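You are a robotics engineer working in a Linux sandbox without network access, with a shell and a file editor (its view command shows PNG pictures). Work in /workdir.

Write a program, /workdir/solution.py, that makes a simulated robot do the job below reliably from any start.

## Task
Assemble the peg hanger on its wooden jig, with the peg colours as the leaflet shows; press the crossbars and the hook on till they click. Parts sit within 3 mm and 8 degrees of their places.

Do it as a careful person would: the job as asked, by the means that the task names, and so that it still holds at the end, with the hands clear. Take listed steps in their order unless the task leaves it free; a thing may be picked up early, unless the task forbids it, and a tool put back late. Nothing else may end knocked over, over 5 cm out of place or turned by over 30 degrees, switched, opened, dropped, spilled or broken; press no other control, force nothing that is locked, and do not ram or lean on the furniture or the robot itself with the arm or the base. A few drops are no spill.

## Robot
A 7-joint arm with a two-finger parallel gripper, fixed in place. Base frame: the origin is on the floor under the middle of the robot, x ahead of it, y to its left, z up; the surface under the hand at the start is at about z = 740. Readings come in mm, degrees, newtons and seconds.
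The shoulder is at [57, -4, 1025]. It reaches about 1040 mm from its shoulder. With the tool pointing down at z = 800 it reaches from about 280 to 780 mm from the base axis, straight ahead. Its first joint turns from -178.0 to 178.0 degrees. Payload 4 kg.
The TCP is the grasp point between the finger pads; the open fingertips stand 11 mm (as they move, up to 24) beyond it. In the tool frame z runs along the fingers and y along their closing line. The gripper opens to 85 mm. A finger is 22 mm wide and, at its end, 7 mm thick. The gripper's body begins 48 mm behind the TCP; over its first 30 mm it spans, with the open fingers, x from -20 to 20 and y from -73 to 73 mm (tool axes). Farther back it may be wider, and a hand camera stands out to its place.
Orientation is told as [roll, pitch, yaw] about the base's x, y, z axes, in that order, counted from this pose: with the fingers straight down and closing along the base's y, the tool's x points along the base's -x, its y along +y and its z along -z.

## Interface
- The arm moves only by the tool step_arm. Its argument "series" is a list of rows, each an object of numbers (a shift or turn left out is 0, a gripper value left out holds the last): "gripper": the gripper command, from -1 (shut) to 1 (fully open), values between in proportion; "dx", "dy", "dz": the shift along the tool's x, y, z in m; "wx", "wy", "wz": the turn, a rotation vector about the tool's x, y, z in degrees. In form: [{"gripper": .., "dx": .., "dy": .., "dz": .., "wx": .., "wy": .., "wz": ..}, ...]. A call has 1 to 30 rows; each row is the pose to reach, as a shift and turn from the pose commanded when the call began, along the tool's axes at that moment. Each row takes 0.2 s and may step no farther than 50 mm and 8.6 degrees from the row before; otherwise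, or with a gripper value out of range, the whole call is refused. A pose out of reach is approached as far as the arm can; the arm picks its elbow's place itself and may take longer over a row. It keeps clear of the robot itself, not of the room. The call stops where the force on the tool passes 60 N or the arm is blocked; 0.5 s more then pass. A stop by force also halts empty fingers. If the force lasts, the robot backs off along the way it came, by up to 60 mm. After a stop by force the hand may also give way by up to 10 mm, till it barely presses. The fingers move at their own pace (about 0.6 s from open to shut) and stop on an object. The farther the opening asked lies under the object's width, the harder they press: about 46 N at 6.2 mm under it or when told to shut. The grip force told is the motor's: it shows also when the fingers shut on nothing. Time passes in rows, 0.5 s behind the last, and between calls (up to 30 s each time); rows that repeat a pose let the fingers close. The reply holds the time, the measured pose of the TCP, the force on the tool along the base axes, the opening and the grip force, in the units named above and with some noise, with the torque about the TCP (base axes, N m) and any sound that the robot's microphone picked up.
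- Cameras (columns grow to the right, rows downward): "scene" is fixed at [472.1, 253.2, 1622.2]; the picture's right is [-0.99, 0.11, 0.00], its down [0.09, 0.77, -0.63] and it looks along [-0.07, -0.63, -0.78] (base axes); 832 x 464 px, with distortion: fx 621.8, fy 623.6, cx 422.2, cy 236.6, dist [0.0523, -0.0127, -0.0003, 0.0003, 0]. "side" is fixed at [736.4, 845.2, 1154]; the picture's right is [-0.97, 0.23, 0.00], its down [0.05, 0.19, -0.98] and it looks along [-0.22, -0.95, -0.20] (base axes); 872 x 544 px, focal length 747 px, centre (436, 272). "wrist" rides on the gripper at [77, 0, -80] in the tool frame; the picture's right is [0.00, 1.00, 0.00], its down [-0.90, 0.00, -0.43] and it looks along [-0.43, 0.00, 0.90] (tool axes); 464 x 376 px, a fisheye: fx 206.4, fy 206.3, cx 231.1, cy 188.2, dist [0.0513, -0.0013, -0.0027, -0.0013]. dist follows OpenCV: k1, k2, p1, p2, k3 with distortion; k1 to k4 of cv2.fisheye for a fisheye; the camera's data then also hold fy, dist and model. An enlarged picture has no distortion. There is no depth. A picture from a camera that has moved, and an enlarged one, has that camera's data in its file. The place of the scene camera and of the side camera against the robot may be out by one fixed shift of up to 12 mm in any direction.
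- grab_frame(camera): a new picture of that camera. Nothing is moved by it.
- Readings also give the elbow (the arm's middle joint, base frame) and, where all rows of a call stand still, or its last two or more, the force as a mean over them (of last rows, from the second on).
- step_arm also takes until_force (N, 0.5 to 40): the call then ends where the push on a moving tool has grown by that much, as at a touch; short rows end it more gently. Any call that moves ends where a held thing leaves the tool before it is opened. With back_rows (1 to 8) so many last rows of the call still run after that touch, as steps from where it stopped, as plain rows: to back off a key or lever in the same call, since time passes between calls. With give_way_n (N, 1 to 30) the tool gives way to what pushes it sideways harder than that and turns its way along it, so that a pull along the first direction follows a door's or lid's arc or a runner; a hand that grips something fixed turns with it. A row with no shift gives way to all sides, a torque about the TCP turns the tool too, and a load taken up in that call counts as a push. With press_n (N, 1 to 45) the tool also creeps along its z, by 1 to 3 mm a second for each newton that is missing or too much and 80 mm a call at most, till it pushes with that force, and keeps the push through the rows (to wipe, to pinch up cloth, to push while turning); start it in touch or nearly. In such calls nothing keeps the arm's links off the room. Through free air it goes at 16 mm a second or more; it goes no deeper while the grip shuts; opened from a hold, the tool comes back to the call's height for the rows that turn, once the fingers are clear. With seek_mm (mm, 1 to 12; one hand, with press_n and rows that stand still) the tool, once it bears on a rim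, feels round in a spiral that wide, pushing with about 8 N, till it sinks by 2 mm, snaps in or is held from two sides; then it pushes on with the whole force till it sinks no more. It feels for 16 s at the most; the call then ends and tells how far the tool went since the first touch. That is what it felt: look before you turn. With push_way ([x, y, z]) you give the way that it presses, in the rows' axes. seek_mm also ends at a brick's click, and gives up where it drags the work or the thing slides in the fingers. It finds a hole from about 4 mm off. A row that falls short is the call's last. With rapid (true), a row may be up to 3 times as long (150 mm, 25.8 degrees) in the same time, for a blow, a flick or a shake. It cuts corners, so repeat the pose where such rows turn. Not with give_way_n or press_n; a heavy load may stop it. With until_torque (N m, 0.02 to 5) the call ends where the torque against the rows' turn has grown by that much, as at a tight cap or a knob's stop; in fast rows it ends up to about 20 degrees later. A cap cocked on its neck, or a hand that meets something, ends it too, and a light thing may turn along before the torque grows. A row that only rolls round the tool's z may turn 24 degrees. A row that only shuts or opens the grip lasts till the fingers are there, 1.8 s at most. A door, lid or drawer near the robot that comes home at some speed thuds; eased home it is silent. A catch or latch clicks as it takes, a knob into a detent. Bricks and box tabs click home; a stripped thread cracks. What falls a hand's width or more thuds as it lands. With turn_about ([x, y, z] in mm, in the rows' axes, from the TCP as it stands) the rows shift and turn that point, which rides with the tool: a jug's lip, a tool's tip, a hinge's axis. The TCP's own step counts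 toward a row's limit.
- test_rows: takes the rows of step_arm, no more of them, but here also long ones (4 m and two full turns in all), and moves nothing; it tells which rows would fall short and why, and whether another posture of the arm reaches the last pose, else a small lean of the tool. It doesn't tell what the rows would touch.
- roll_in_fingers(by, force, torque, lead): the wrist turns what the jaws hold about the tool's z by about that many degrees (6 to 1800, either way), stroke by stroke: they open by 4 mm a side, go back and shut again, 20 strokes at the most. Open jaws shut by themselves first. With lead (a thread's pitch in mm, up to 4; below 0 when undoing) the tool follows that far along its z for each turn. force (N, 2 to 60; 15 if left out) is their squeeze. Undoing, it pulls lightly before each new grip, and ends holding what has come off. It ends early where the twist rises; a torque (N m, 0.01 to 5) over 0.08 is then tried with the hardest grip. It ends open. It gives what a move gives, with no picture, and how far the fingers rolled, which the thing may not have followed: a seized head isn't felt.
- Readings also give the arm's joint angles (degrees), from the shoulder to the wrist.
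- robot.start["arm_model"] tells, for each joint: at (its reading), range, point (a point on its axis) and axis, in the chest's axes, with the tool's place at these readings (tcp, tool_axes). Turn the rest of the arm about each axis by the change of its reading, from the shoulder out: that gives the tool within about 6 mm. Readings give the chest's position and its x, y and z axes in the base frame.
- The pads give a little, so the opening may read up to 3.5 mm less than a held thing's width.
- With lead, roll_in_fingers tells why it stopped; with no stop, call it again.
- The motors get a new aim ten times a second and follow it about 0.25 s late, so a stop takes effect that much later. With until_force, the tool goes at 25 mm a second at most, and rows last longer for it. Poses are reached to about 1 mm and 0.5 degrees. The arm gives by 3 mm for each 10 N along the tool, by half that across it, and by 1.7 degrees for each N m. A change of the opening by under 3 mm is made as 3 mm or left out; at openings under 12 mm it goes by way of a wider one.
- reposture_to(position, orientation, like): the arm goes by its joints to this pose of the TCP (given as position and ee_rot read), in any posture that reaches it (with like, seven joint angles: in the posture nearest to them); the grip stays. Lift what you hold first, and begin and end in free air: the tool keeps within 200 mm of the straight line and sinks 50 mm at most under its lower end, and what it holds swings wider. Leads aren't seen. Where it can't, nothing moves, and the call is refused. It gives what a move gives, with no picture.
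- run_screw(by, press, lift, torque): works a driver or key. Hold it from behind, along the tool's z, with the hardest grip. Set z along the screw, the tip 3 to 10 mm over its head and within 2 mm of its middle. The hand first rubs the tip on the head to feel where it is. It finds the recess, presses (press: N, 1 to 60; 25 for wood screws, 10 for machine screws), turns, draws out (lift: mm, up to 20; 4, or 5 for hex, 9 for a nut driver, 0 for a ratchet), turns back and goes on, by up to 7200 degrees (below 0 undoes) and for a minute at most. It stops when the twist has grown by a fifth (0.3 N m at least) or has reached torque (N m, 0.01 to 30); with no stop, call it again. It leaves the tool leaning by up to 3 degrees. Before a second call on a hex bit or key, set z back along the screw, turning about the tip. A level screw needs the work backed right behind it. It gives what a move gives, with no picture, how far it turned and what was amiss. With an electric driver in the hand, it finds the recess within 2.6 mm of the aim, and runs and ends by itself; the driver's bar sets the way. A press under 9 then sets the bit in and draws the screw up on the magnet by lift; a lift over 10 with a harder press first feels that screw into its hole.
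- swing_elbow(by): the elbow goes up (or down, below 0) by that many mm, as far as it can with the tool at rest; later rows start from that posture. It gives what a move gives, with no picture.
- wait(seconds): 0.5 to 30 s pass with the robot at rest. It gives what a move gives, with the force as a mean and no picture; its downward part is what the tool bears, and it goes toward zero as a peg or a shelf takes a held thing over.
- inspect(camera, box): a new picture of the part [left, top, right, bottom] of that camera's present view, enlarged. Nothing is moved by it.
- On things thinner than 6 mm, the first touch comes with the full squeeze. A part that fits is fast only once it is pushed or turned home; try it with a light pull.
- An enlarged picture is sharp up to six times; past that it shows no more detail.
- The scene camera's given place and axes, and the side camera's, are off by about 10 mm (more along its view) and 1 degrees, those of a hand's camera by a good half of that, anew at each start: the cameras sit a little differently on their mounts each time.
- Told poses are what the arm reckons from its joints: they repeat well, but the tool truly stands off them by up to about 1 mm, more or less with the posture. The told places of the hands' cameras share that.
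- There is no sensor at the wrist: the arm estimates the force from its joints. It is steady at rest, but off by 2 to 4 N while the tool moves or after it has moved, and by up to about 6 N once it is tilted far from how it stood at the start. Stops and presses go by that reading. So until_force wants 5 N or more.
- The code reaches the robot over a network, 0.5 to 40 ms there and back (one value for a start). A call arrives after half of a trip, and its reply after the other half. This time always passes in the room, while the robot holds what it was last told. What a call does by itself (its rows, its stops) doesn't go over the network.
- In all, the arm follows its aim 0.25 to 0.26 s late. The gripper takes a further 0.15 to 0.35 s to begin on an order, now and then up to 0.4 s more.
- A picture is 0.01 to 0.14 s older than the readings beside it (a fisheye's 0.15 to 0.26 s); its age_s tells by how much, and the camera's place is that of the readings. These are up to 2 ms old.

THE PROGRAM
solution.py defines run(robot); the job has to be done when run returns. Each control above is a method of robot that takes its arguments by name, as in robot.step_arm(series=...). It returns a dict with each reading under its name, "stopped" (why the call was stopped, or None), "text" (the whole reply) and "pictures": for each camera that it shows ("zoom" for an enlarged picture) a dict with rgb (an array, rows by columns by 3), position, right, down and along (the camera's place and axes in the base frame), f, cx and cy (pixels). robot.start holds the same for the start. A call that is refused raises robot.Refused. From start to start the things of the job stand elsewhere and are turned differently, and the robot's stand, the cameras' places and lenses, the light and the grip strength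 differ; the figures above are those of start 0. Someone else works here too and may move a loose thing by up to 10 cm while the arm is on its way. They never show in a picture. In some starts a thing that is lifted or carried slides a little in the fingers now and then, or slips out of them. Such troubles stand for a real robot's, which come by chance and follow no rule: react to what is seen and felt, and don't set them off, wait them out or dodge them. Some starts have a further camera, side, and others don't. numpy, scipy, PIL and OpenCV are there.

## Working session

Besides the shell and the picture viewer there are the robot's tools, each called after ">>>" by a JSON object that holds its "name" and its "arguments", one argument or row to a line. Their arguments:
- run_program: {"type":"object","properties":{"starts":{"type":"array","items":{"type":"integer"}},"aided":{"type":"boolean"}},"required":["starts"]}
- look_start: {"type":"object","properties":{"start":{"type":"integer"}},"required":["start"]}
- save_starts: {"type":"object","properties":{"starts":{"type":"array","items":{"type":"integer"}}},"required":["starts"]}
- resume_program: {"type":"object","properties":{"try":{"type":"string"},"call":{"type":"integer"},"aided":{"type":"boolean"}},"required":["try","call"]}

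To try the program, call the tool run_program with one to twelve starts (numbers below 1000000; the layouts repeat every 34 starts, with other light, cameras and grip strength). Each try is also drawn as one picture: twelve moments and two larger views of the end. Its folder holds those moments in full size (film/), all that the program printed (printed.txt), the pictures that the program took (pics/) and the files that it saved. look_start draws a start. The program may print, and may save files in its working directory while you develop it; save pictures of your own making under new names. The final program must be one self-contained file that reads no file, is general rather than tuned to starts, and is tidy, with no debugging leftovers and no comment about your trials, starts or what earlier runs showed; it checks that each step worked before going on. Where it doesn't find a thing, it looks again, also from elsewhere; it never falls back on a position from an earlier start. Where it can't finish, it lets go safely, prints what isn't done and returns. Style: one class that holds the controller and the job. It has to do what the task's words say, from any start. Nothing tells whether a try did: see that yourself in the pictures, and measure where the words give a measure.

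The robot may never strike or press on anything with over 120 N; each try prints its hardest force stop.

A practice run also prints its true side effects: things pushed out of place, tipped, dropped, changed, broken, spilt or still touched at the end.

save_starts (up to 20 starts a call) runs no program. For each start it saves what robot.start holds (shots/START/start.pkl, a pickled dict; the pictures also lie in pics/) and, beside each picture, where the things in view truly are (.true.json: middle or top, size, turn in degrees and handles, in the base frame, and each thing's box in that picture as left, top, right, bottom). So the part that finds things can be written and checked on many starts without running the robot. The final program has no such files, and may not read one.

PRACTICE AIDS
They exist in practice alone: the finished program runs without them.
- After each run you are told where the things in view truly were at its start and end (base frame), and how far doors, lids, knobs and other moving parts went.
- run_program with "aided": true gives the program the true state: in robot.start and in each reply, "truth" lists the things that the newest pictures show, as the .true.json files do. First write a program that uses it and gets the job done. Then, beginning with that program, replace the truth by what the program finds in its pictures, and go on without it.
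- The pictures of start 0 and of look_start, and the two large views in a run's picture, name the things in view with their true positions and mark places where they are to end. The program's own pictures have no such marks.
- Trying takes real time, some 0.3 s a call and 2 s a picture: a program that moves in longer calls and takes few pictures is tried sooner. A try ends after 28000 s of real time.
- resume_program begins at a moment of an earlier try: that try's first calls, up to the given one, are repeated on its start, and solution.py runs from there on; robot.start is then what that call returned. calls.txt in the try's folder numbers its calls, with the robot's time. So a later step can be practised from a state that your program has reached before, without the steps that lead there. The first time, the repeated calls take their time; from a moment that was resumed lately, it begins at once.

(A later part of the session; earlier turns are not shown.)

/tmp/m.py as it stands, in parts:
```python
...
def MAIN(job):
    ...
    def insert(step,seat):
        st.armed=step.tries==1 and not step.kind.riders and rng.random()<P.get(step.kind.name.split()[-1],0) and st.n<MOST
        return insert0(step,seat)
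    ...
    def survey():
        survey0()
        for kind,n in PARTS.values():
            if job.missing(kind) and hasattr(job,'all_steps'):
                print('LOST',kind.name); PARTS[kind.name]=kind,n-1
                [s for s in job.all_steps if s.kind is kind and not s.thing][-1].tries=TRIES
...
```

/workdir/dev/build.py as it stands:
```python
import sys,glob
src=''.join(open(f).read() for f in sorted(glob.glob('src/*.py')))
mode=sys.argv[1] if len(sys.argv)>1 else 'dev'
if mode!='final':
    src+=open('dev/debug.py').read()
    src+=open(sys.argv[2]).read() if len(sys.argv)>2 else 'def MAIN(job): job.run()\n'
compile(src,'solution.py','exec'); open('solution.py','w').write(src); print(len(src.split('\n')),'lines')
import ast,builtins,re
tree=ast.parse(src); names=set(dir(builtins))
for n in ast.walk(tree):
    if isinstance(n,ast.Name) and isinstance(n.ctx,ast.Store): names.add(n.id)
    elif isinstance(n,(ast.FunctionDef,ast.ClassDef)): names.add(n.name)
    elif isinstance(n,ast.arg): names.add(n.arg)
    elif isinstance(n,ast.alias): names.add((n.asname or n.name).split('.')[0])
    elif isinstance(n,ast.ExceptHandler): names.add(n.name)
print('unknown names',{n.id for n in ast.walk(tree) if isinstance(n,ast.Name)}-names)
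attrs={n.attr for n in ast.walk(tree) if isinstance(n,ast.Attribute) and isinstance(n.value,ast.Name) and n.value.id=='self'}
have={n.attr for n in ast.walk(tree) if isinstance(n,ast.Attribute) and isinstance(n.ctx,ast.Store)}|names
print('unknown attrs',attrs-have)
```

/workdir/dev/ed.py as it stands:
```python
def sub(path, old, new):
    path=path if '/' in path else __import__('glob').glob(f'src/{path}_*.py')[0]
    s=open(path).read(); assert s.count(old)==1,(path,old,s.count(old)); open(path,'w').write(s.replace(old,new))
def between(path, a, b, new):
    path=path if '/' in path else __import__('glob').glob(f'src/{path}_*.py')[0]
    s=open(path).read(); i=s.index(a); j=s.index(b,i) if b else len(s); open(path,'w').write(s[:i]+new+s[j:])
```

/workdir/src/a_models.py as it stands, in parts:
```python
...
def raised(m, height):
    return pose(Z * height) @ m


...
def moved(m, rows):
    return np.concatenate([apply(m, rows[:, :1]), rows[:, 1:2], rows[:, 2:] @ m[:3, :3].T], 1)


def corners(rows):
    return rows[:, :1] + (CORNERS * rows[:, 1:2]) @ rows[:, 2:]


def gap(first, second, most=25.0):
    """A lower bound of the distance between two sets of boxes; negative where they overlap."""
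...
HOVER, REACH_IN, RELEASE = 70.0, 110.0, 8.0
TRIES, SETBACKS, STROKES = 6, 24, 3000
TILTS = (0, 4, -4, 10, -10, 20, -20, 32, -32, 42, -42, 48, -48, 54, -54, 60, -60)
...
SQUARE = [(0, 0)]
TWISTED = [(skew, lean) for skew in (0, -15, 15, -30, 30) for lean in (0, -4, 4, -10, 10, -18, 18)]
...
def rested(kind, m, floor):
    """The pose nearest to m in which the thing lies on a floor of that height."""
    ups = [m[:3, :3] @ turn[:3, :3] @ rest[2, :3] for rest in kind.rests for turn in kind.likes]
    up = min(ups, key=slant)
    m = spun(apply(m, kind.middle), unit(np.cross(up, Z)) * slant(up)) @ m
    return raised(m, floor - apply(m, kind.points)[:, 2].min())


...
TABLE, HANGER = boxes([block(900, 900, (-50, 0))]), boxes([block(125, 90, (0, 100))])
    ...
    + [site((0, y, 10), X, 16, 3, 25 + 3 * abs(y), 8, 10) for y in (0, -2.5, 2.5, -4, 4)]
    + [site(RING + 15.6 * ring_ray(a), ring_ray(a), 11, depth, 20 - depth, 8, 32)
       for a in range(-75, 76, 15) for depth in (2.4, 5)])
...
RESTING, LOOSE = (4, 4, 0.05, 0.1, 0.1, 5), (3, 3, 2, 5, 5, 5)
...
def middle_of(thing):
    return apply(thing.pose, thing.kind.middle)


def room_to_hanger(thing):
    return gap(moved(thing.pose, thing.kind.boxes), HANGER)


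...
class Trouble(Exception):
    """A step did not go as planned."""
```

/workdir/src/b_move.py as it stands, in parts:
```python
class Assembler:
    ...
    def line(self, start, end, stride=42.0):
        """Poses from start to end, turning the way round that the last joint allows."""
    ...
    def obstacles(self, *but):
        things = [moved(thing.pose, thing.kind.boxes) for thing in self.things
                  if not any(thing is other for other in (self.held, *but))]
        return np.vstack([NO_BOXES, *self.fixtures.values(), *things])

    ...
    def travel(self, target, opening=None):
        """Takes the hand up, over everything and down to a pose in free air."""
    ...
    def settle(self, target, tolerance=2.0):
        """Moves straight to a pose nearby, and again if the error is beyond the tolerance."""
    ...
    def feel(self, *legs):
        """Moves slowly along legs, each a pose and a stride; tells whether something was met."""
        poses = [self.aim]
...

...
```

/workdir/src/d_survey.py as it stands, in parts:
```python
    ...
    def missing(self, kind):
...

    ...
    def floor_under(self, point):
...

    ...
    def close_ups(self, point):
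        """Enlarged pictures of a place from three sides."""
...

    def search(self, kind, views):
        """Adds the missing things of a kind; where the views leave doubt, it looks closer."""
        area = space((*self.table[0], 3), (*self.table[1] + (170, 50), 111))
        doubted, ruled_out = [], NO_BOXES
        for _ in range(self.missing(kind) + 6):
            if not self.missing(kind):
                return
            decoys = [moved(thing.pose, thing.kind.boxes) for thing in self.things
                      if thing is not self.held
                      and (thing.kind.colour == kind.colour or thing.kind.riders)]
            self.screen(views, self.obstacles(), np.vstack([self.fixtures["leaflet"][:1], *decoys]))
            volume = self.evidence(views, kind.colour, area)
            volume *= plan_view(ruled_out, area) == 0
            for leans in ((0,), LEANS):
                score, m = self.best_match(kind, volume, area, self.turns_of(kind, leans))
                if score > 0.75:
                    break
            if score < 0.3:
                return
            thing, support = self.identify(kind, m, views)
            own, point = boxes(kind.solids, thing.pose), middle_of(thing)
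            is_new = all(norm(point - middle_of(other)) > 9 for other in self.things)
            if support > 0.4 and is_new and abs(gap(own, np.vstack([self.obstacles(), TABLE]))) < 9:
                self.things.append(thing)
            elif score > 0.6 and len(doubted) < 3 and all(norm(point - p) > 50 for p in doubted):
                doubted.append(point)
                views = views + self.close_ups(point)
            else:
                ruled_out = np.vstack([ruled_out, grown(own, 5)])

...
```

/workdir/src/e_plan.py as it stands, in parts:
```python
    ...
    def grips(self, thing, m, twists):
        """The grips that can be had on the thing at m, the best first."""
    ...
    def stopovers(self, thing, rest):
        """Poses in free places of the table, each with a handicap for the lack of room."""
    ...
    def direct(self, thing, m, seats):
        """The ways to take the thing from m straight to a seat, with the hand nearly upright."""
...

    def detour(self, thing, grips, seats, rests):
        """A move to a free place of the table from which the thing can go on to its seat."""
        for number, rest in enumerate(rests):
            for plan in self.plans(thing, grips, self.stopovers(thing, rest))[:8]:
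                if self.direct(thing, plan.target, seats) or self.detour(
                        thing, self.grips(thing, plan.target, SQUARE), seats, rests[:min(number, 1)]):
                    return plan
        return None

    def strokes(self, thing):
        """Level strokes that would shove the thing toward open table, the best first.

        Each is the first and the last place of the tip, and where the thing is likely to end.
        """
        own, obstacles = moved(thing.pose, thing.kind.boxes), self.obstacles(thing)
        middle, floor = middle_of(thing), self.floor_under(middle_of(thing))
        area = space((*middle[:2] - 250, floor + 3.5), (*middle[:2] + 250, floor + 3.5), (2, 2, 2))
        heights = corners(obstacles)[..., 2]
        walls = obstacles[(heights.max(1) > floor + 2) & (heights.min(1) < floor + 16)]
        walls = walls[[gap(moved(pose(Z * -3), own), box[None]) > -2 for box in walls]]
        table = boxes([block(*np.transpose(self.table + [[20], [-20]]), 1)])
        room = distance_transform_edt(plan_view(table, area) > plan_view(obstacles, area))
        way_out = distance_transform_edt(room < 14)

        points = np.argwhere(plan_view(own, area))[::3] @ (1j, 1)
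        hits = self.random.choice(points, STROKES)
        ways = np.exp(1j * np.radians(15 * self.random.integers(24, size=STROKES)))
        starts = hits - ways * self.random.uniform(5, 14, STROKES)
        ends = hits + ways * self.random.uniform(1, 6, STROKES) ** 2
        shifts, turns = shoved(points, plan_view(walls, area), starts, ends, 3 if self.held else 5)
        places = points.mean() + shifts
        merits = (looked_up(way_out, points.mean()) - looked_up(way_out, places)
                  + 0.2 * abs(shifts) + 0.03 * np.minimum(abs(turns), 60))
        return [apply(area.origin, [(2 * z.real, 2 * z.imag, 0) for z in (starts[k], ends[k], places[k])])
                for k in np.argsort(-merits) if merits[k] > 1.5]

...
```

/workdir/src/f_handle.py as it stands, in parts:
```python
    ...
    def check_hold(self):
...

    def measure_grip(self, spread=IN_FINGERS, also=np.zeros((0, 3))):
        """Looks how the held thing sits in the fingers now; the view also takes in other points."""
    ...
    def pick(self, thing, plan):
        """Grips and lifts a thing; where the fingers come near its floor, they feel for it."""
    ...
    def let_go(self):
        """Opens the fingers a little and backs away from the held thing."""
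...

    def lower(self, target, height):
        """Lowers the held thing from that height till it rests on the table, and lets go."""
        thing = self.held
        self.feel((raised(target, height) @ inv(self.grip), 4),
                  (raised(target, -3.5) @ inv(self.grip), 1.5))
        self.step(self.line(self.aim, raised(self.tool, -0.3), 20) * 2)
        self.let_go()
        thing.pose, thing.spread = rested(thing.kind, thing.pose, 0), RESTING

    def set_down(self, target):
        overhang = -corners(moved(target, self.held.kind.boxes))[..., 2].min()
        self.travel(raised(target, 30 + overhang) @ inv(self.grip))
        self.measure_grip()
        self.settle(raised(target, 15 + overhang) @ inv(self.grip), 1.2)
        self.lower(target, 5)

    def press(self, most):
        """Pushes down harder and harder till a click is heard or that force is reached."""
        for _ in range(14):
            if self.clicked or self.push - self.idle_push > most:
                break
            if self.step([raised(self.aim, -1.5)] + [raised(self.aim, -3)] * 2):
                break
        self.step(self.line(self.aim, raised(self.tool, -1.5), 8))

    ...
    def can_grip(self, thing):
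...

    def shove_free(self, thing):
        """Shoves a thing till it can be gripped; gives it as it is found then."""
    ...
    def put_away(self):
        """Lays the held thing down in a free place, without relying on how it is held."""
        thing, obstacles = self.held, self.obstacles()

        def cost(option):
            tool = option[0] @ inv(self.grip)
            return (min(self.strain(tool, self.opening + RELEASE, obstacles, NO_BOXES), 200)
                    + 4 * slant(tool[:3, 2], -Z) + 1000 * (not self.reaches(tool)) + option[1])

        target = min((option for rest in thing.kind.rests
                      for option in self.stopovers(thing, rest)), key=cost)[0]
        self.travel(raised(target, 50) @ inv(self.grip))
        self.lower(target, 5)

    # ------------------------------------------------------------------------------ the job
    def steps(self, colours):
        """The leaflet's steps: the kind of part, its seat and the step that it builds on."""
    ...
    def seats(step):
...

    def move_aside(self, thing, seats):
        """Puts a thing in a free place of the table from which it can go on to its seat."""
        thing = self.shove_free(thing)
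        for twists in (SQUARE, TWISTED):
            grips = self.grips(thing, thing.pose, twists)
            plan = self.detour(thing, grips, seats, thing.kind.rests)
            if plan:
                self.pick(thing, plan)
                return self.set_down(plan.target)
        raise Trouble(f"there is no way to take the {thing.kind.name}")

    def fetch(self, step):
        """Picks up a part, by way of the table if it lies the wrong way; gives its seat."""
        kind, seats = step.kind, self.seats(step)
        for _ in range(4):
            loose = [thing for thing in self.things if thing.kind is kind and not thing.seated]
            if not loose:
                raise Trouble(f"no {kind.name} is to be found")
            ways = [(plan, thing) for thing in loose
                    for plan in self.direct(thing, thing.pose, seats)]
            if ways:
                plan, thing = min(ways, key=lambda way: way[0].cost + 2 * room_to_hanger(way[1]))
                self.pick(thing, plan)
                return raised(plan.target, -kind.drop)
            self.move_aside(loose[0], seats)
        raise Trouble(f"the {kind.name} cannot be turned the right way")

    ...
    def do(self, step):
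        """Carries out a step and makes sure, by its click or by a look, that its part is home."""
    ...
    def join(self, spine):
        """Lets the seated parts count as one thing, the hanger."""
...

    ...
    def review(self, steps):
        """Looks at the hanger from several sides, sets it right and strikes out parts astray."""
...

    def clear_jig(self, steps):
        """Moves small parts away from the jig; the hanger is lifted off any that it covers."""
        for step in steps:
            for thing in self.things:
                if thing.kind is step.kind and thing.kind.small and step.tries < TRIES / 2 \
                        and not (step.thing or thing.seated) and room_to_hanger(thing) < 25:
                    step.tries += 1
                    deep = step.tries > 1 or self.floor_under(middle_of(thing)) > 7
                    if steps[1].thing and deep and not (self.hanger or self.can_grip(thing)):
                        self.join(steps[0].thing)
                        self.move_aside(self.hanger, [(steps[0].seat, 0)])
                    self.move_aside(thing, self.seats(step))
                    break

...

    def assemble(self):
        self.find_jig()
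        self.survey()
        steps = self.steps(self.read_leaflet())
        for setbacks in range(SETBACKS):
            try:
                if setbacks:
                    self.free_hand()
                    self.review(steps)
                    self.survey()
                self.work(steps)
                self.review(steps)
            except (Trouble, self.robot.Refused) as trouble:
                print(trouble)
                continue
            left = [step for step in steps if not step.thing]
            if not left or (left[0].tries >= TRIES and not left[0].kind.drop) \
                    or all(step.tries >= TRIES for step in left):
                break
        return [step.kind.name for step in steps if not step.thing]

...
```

View /workdir/v/a.png

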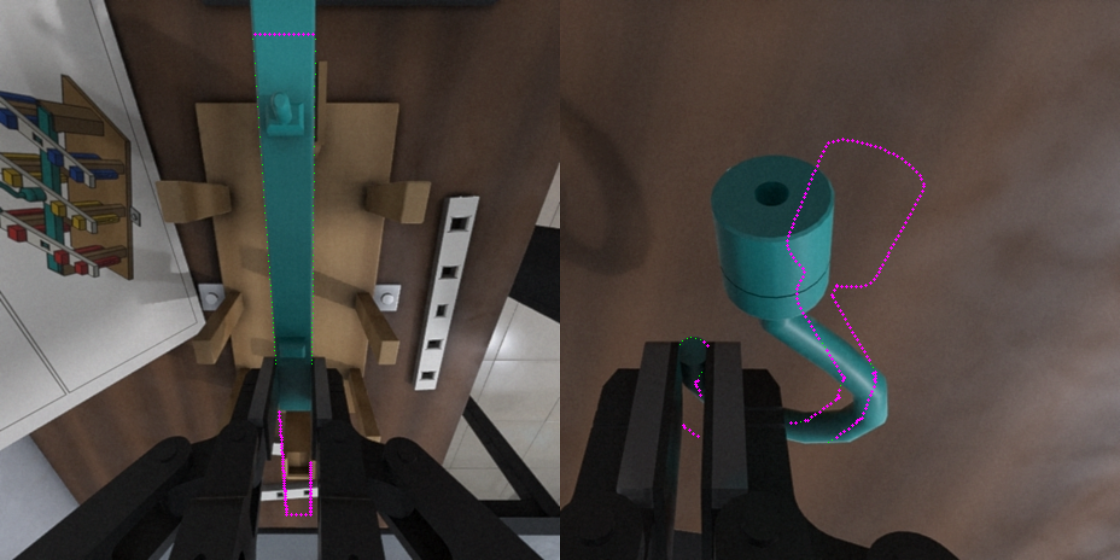

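```bash
cd /workdir && grep "found spine" runs/035_start222/log.txt | head -3; L=runs/035_start220/log.txt; p(){ grep -E "^#($2) " $1 | grep -v " v[0-9]*[2-9] \|found" | cut -c1-135; echo; }; p $L "23[89]|24[0-4]"; p $L "40[7-9]|41[0-9]|42[0-2]"; p $L "71[0-9]|72[0-8]"; p runs/035_start222/log.txt "38[5-9]|39[01]"; p runs/035_start222/log.txt "42[0-9]|43[0-2]"
```

```text
#35   found spine [334.6 35.9 0][-0 0 88.4]
#69   found spine [332.3 -64.8 0][-0 0 90.1]
#238  fit182 red peg v1 sup 0.71 [75.4 -33.1 31.5][0.2 0.2 -0.6] d [0.2 0.2 0.5] [0.2 0.2 -0.5]
#238 PICK red peg [281.7 88.2 5][107.3 28.5 -113.1] site [0 0 62] w 12 side 1 tilt 32 0 0 cost 47 -> [252 72 0][-0 -0 -150]
#240  step40 g21 [190.9 36.2 87.2] psi -150 lean 32 err [0.5 0.1 -0] 0.2 F [0 0 0] op 20.5  
#241  fit183 red peg v1 sup 0.86 [281.1 88 5][107.2 28.7 -113] d [-0.5 -0.3 -0] [-0 0 0.3]
#242  step3  [194.8 37.7 78.8] psi -150 lean 32 err [0.1 -0.4 0] 0.1 F [0 0 0] op 20.5  
#243  step18 uf [222 54 27.9] psi -150 lean 32 err [-0.2 0 0] 0.0 F [-1 0 2] op 20.5  
#244  step3 g0 [222 54 27.9] psi -150 lean 32 err [-0.2 0 0] 0.1 F [-1 0 2] op 0.0  

#407 PICK red peg [149.4 61.4 5][68.2 66.3 -71.9] site [0 0 33] w 66 side -1 tilt 4 0 0 cost 73 -> [219 72 5][0 87 0]
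#408  step21 g76 [154.6 28.6 92.4] psi -2 lean 4 err [0.2 0.3 1.2] 0.1 F [0 2 0] op 75.9  
#409  fit317 red peg v1 sup 0.83 [149.2 60.9 5][68.1 66.4 -71.8] d [-0.2 -0.6 -0] [-0 -0 0.1]
#410  step3  [153.3 27.9 81.5] psi -2 lean 4 err [-0.2 0.1 0.3] 0.2 F [0 1 0] op 75.9  
#411  step18 uf [149.7 28.2 21.2] psi -2 lean 4 err [0.4 0.3 -0.2] 0.2 F [0 1 1] op 75.9  
#412  step3 g0 [149.7 28.1 21.4] psi -1 lean 4 err [0.4 0.2 0] 0.3 F [0 1 1] op 66.0  
#413  step7  [148.9 28.2 61.3] psi -1 lean 4 err [-0.5 0.3 -0.1] 0.2 F [2 1 -3] op 66.0  
#413 SET_DOWN
#414  step22  [251.3 74.1 51.9] psi 90 lean 5 err [0.1 0.7 0.3] 0.2 F [1 2 0] op 66.0  
#415  fit318 red peg v1 sup 0.31 [1.1 32.4 17.7][70.9 -72.9 67] d [-1 0.3 0.9] [0.5 -0.3 -1.2]
#416  step9  [251.3 67.5 39.8] psi 89 lean 24 err [-0.3 3.6 6.6] 13.4 F [1 1 1] op 66.0  ['out of reach, approached as far as the arm c
#417  step5  [251.3 67.8 38.8] psi 89 lean 24 err [-0.3 3.9 5.6] 13.2 F [0 1 1] op 66.0  ['out of reach, approached as far as the arm c
#418  step5  [251.5 67.5 39.2] psi 89 lean 24 err [-0.1 3.6 6] 13.3 F [1 1 1] op 66.0  ['out of reach, approached as far as the arm can
#419  step9  [240 96.1 99.1] psi 89 lean 24 err [-0.1 0.9 -0.1] 0.0 F [0 0 1] op 66.0  
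#421  step36  [256.6 79 68.1] psi -121 lean 37 err [0.2 0.2 0.1] 0.3 F [0 0 -2] op 66.0  
#422  step20 uf [256.7 78.4 21.4] psi -121 lean 37 err [0.3 -0.4 6.9] 0.8 F [1 1 0] op 66.0 stopped in row 17: the force on the tool ch

#710  step8  [285.4 72.6 99.4] psi -0 lean 1 err [-0.6 0.4 0.3] 0.1 F [2 1 0] op 19.6  
#710 PICK yellow peg [219.2 71.9 5][-0.1 87 0.1] site [0 0 26] w 8 side -1 tilt -32 0 0 cost 66 -> [252 72 0][-0 -0 -150]
#712  step37 g20 [287 71.9 88.7] psi -180 lean 32 err [-0.1 -0.2 -0.2] 0.0 F [1 1 1] op 19.6  
#713  fit658 yellow peg v1 sup 0.87 [219.4 72.8 4.9][0.7 87 -0.7] d [0.2 0.3 -0] [0 -0 -1]
#714  step3  [282 72.1 80.3] psi 179 lean 32 err [-0 0.3 -0.1] 0.1 F [2 1 0] op 19.6  
#715  step17 uf [250.1 72.5 29.7] psi 179 lean 32 err [-0.1 0.2 0.2] 0.0 F [2 3 1] op 19.6  
#716  step3 g0 [250.1 72.5 29.8] psi 179 lean 32 err [-0.1 0.2 0.3] 0.0 F [2 3 1] op 8.1  
#717  step6  [250 72.4 69.6] psi 179 lean 32 err [-0.2 0.1 0.1] 0.0 F [0 1 -1] op 8.1  
#717 SET_DOWN
#719  step33  [272.3 83.4 61.5] psi 30 lean 55 err [0.2 -0.2 -0.5] 0.2 F [1 1 -2] op 8.1  
#720  fit659 yellow peg v1 sup 0.00 [23.3 -0.1 32][-179.9 -0 0.1] d [0 -0 0] [0 0 -0]
#721  step7  [276.1 85.7 48.9] psi 30 lean 80 err [0.7 0.3 -0.2] 0.3 F [2 1 -1] op 8.1  
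#722  step11 uf [275 85.4 38.6] psi 31 lean 80 err [-0.4 -0 8] 0.5 F [2 2 0] op 8.1 stopped in row 7: the force on the tool chang ["sto
#723  step2  [275.1 85.3 38.8] psi 31 lean 80 err [0.1 -0.1 0.5] 0.5 F [1 1 2] op 8.1  
#724  step3 g16 [275.3 85.1 38.9] psi 31 lean 80 err [0.3 -0.3 0.6] 0.5 F [1 1 3] op 16.8  
#725  step8  [334.2 120 49.5] psi 31 lean 81 err [-0.5 -0.2 -1.2] 0.6 F [2 2 -2] op 16.8  
#725 PICK yellow peg [251.8 71.7 0][0 -0 -149.7] site [0 0 62] w 12 side 1 tilt 0 0 0 cost 0 -> [0 68 51][0 0 0]
#727  step44 g21 [252.6 71.4 140.8] psi -150 lean 0 err [0.8 -0.3 -0.2] 0.2 F [1 1 1] op 20.7  
#728  fit688 yellow peg v1 sup 0.00 [251.8 71.7 0][0 -0 -149.7] d [0 0 0] [0 0 -0]

#385 PICK red peg [241.7 -27.4 4][38.1 -101.2 -104.8] site [0 0 62] w 16 side 1 tilt 32 -30 -4 cost 100 -> [252 -48 0][-0 -0 -90]
#386  step20 g34 [162.2 37.8 86.6] psi 161 lean 32 err [-0.3 -0.1 -1.3] 0.2 F [2 -1 1] op 34.3  
#387  fit326 red peg v1 sup 0.78 [241.8 -27.5 4][38.2 -101.2 -104.8] d [0.1 -0.1 0] [-0 -0 0.1]
#388  step3  [167.3 35.3 78.8] psi 161 lean 32 err [-0.1 -0.1 -0.6] 0.1 F [4 1 0] op 34.3  
#389  step17 uf [195.9 21.6 28.3] psi 161 lean 32 err [-0.5 -0.3 -0.4] 0.1 F [4 -1 1] op 34.3  
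#390  step3 g0 [195.8 21.6 28.3] psi 161 lean 32 err [-0.6 -0.3 -0.4] 0.1 F [4 -1 1] op 19.2  
#391  step3 g34 [195.8 21.6 28.3] psi 161 lean 32 err [-0.6 -0.3 -0.4] 0.1 F [4 -1 1] op 34.3  

#420  step3  [173.1 43.8 80] psi 147 lean 32 err [0.1 0.4 0.6] 0.3 F [3 0 1] op 28.4  
#421  step18 uf [197.9 23 28.8] psi 147 lean 32 err [0.2 0 0.1] 0.2 F [3 0 1] op 28.4  
#422  step3 g0 [197.9 23 28.8] psi 147 lean 32 err [0.2 0 0.1] 0.2 F [3 0 0] op 16.3  
#423  step7  [197.2 23.3 68.9] psi 147 lean 32 err [-0.5 0.2 0.2] 0.1 F [2 0 0] op 16.0  
#423 SET_DOWN
#424  step24  [274.4 -47.9 97.7] psi -180 lean 55 err [0 0.1 -0.3] 0.2 F [-2 -1 -1] op 16.0  
#425  fit378 red peg v1 sup 0.76 [-21.3 -1 68.5][-126.3 -126.9 -0.2] d [0.7 -0.7 0.5] [0.9 0.4 0.2]
#426  step3  [274.1 -48 82.9] psi -179 lean 56 err [0.1 0.1 -0.4] 0.4 F [-1 0 1] op 16.0  
#427  step11 uf [274.5 -48.2 68.5] psi -180 lean 56 err [0.5 -0.2 3.7] 0.4 F [-2 1 5] op 16.0  
#428  step2  [274.5 -48.1 68.5] psi -180 lean 56 err [0 0.1 0.3] 0.0 F [-2 0 0] op 16.0  
#429  step3 g24 [274.5 -48.1 68.6] psi -180 lean 56 err [0 0.1 0.4] 0.0 F [-2 0 -1] op 24.8  
#430  step8  [333 -46.8 107.1] psi -180 lean 56 err [0.2 0.7 -0.3] 0.0 F [-1 0 0] op 24.8  
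#430 PICK red peg [252.3 -48 0][-0 0 -90.2] site [0 0 62] w 12 side -1 tilt 0 0 0 cost 0 -> [75 68 51][0 0 0]
#432  step26 g21 [252.7 -48.3 141.7] psi 90 lean 0 err [0.4 -0.3 0.7] 0.2 F [1 -1 0] op 20.7  
```

```bash
cd /workdir && cat > /tmp/e.py <<'E'
exec(open('dev/ed.py').read())
between('d','            is_new = all(','            else:\n                ruled_out','''            found = (support > 0.4 and abs(gap(own, np.vstack([self.obstacles(), TABLE]))) < 9
                     and all(norm(point - middle_of(other)) > 9 for other in self.things))
            unsure = thing.spread is LOOSE if found else score > 0.6
            if unsure and len(doubted) < 4 and all(norm(point - p) > 50 for p in doubted):
                doubted.append(point)
                views = views + self.close_ups(point)
            elif found:
                self.things.append(thing)
''')
sub('d','for _ in range(self.missing(kind) + 6):','for _ in range(self.missing(kind) + 8):')
sub('f','''        self.travel(raised(target, 30 + overhang) @ inv(self.grip))
        self.measure_grip()
        self.settle(raised(target, 15 + overhang) @ inv(self.grip), 1.2)
        self.lower(target, 5)
''','''        self.travel(raised(target, 35 + overhang) @ inv(self.grip))
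        self.check_hold()
        self.lower(target, 5)
''')
between('f','    def lower(self','    def press(self','''    def set_down(self, target):
        """Takes the held thing to a place, lowers it till it rests on the table and lets go."""
        thing = self.held
        overhang = -corners(moved(target, thing.kind.boxes))[..., 2].min()
        self.travel(raised(target, 40 + overhang) @ inv(self.grip))
        self.check_hold()
        self.feel((raised(target, 5) @ inv(self.grip), 4), (raised(target, -4) @ inv(self.grip), 1.5))
        self.step(self.line(self.aim, raised(self.tool, -0.3), 20) * 2)
        self.let_go()
        thing.pose, thing.spread = rested(thing.kind, thing.pose, 0), RESTING

''')
sub('f','''        target = min((option for rest in thing.kind.rests
                      for option in self.stopovers(thing, rest)), key=cost)[0]
        self.travel(raised(target, 50) @ inv(self.grip))
        self.lower(target, 5)
''','''        options = [option for rest in thing.kind.rests for option in self.stopovers(thing, rest)]
        if not options:
            raise Trouble(f"there is no room for the {thing.kind.name}")
        self.held_width = self.opening
        self.set_down(min(options, key=cost)[0])
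''')
between('f','    def move_aside(self','    def fetch','''    def move_aside(self, thing, seats):
        """Puts a thing in a free place, if possible one from which it can go on to its seat."""
        thing = self.shove_free(thing)
        for twists, goals in itertools.product((SQUARE, TWISTED), (seats, None)):
            plan = self.detour(thing, self.grips(thing, thing.pose, twists), goals, thing.kind.rests)
            if plan:
                self.pick(thing, plan)
                return self.set_down(plan.target)
        raise Trouble(f"there is no way to take the {thing.kind.name}")

''')
sub('e','''can go on to its seat."""
''','''can go on to a seat, if given."""
''')
sub('e','if self.direct(thing, plan.target, seats) or self.detour(','if not seats or self.direct(thing, plan.target, seats) or self.detour(')
between('f','    def clear_jig(self','    def assemble','''    def clear_jig(self, steps, step):
        """Moves a step's parts away from the jig; the hanger is lifted off one that it covers."""
        for thing in list(self.things):
            if thing.kind is step.kind and not thing.seated and room_to_hanger(thing) < 25:
                deep = step.tries % 2 == (self.floor_under(middle_of(thing)) > 7)
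                if steps[1].thing and deep and not (self.hanger or self.can_grip(thing)):
                    self.join(steps[0].thing)
                    self.move_aside(self.hanger, [(steps[0].seat, 0)])
                self.move_aside(thing, self.seats(step))
        if self.hanger:
            self.review(steps)
            self.survey()

    def work(self, steps):
        """Does what is still to do; a peg that gives trouble is left till last."""
        hook = steps[-1]
        if not steps[0].thing and hook.tries < 3:
            hook.tries += 1
            self.clear_jig(steps, hook)
        for step in sorted(steps, key=lambda step: bool(step.kind.drop) and step.tries >= TRIES - 3):
            if step.thing or (step.kind.drop and step.tries >= TRIES):
                continue
            if step.tries >= TRIES:
                return
            step.tries += 1
            if step.kind.small:
                self.clear_jig(steps, step)
            self.do(step)

''')
sub('a','TRIES, SETBACKS, STROKES = 6, 24, 3000','TRIES, SETBACKS, STROKES = 10, 30, 3000')
sub('a','depth, 20 - depth, 8, 32)','depth, 35 - depth, 8, 32)')
sub('e','floor + 3.5), (*middle[:2] + 250, floor + 3.5)','floor + 3), (*middle[:2] + 250, floor + 3)')
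E
python /tmp/e.py; sed -i 's/st.armed=step.tries==1 and/st.armed=step.tries==1+(step.kind is HOOK) and/' dev/m_drops.py; (echo "SEED=1; NSET=10; MOST=1; P={'peg':0.12,'crossbar':0.15,'spine':0.15,'hook':0.3}"; cat dev/m_drops.py) > /tmp/m.py; python dev/build.py dev /tmp/m.py
```

```text
1821 lines
unknown names set()
unknown attrs set()
```

```bash
cd /workdir && ls && ls dev src && wc -l src/*.py && cat dev/build.py && cat dev/m_drops.py && cat dev/m_full.py
```

```text
dev
pics
runs
shots
solution.py
src
start0
v
dev:
base.py
build.py
cal0.py
cal1.py
cal2.py
debug.py
ed.py
ev.py
ev.sh
gauges.py
geo.py
he0.npy
lookup.py
m_carry.py
m_drops.py
m_full.py
m_hanger.py
m_hook.py
m_on.py
m_scatter.py
m_seek.py
m_survey.py
meas.py
meas2.py
mksnap.py
mont.py
off.py
resume.py
sheet.py
show.py
snap210_272.pkl
t_27.py
t_drop.py
t_find.py
t_fit.py
t_held.py
t_held2.py
t_held3.py
t_holes.py
t_hook.py
t_ik.py
t_layouts.py
t_leaf.py
t_one.py
t_ortho.py
t_ov.py
t_parts.py
t_plan.py
t_rake.py
t_refit.py
t_rims.py
t_scene.py
t_see.py
why.py

src:
a_models.py
b_move.py
c_see.py
d_survey.py
e_plan.py
f_handle.py
z_end.py
  478 src/a_models.py
  189 src/b_move.py
  235 src/c_see.py
  222 src/d_survey.py
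  149 src/e_plan.py
  423 src/f_handle.py
    4 src/z_end.py
 1700 total
import sys,glob
src=''.join(open(f).read() for f in sorted(glob.glob('src/*.py')))
mode=sys.argv[1] if len(sys.argv)>1 else 'dev'
if mode!='final':
    src+=open('dev/debug.py').read()
    src+=open(sys.argv[2]).read() if len(sys.argv)>2 else 'def MAIN(job): job.run()\n'
compile(src,'solution.py','exec'); open('solution.py','w').write(src); print(len(src.split('\n')),'lines')
import ast,builtins,re
tree=ast.parse(src); names=set(dir(builtins))
for n in ast.walk(tree):
    if isinstance(n,ast.Name) and isinstance(n.ctx,ast.Store): names.add(n.id)
    elif isinstance(n,(ast.FunctionDef,ast.ClassDef)): names.add(n.name)
    elif isinstance(n,ast.arg): names.add(n.arg)
    elif isinstance(n,ast.alias): names.add((n.asname or n.name).split('.')[0])
    elif isinstance(n,ast.ExceptHandler): names.add(n.name)
print('unknown names',{n.id for n in ast.walk(tree) if isinstance(n,ast.Name)}-names)
attrs={n.attr for n in ast.walk(tree) if isinstance(n,ast.Attribute) and isinstance(n.value,ast.Name) and n.value.id=='self'}
have={n.attr for n in ast.walk(tree) if isinstance(n,ast.Attribute) and isinstance(n.ctx,ast.Store)}|names
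print('unknown attrs',attrs-have)
def MAIN(job):
    """practice only: lets go of parts on purpose, to exercise the recovery"""
    global SETBACKS
    SETBACKS=NSET
    rng=np.random.default_rng(SEED+int(abs(job.robot.start['position'][0]*10))); st=SimpleNamespace(armed=False,n=0,lost=0); job.save_fits=False
    step0,insert0,survey0=job.step,job.insert,job.survey
    def insert(step,seat):
        st.armed=step.tries==1+(step.kind is HOOK) and not step.kind.riders and rng.random()<P.get(step.kind.name.split()[-1],0) and st.n<MOST
        return insert0(step,seat)
    def step(poses,opening=None,**o):
        if not (st.armed and job.held and len(poses)>4): return step0(poses,opening,**o)
        st.armed=False; st.n+=1; poses=poses[:24]; k=int(rng.integers(0,len(poses)-4)); rows=[]
        for i,m in enumerate(poses[:k+3]):
            l=inv(job.aim)@m; rows.append(dict(zip(("dx","dy","dz","wx","wy","wz"),map(float,[*l[:3,3]/1000,*turn_of(l)])),gripper=-0.2 if i>=k else -1.0))
        job.note(job.robot.step_arm(series=rows)); job.aim=job.tool
        print('TESTDROP',job.held.kind.name,(poses[k+1]@job.grip)[:3,3].round()); job.set_fingers(0); return 'test'
    def survey():
        survey0()
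        for kind,n in PARTS.values():
            if job.missing(kind) and hasattr(job,'all_steps'):
                print('LOST',kind.name); PARTS[kind.name]=kind,n-1
                [s for s in job.all_steps if s.kind is kind and not s.thing][-1].tries=TRIES
    job.step,job.insert,job.survey=step,insert,survey
    job.run()
def MAIN(job):
    global SETBACKS
    SETBACKS=6
    job.run()
```

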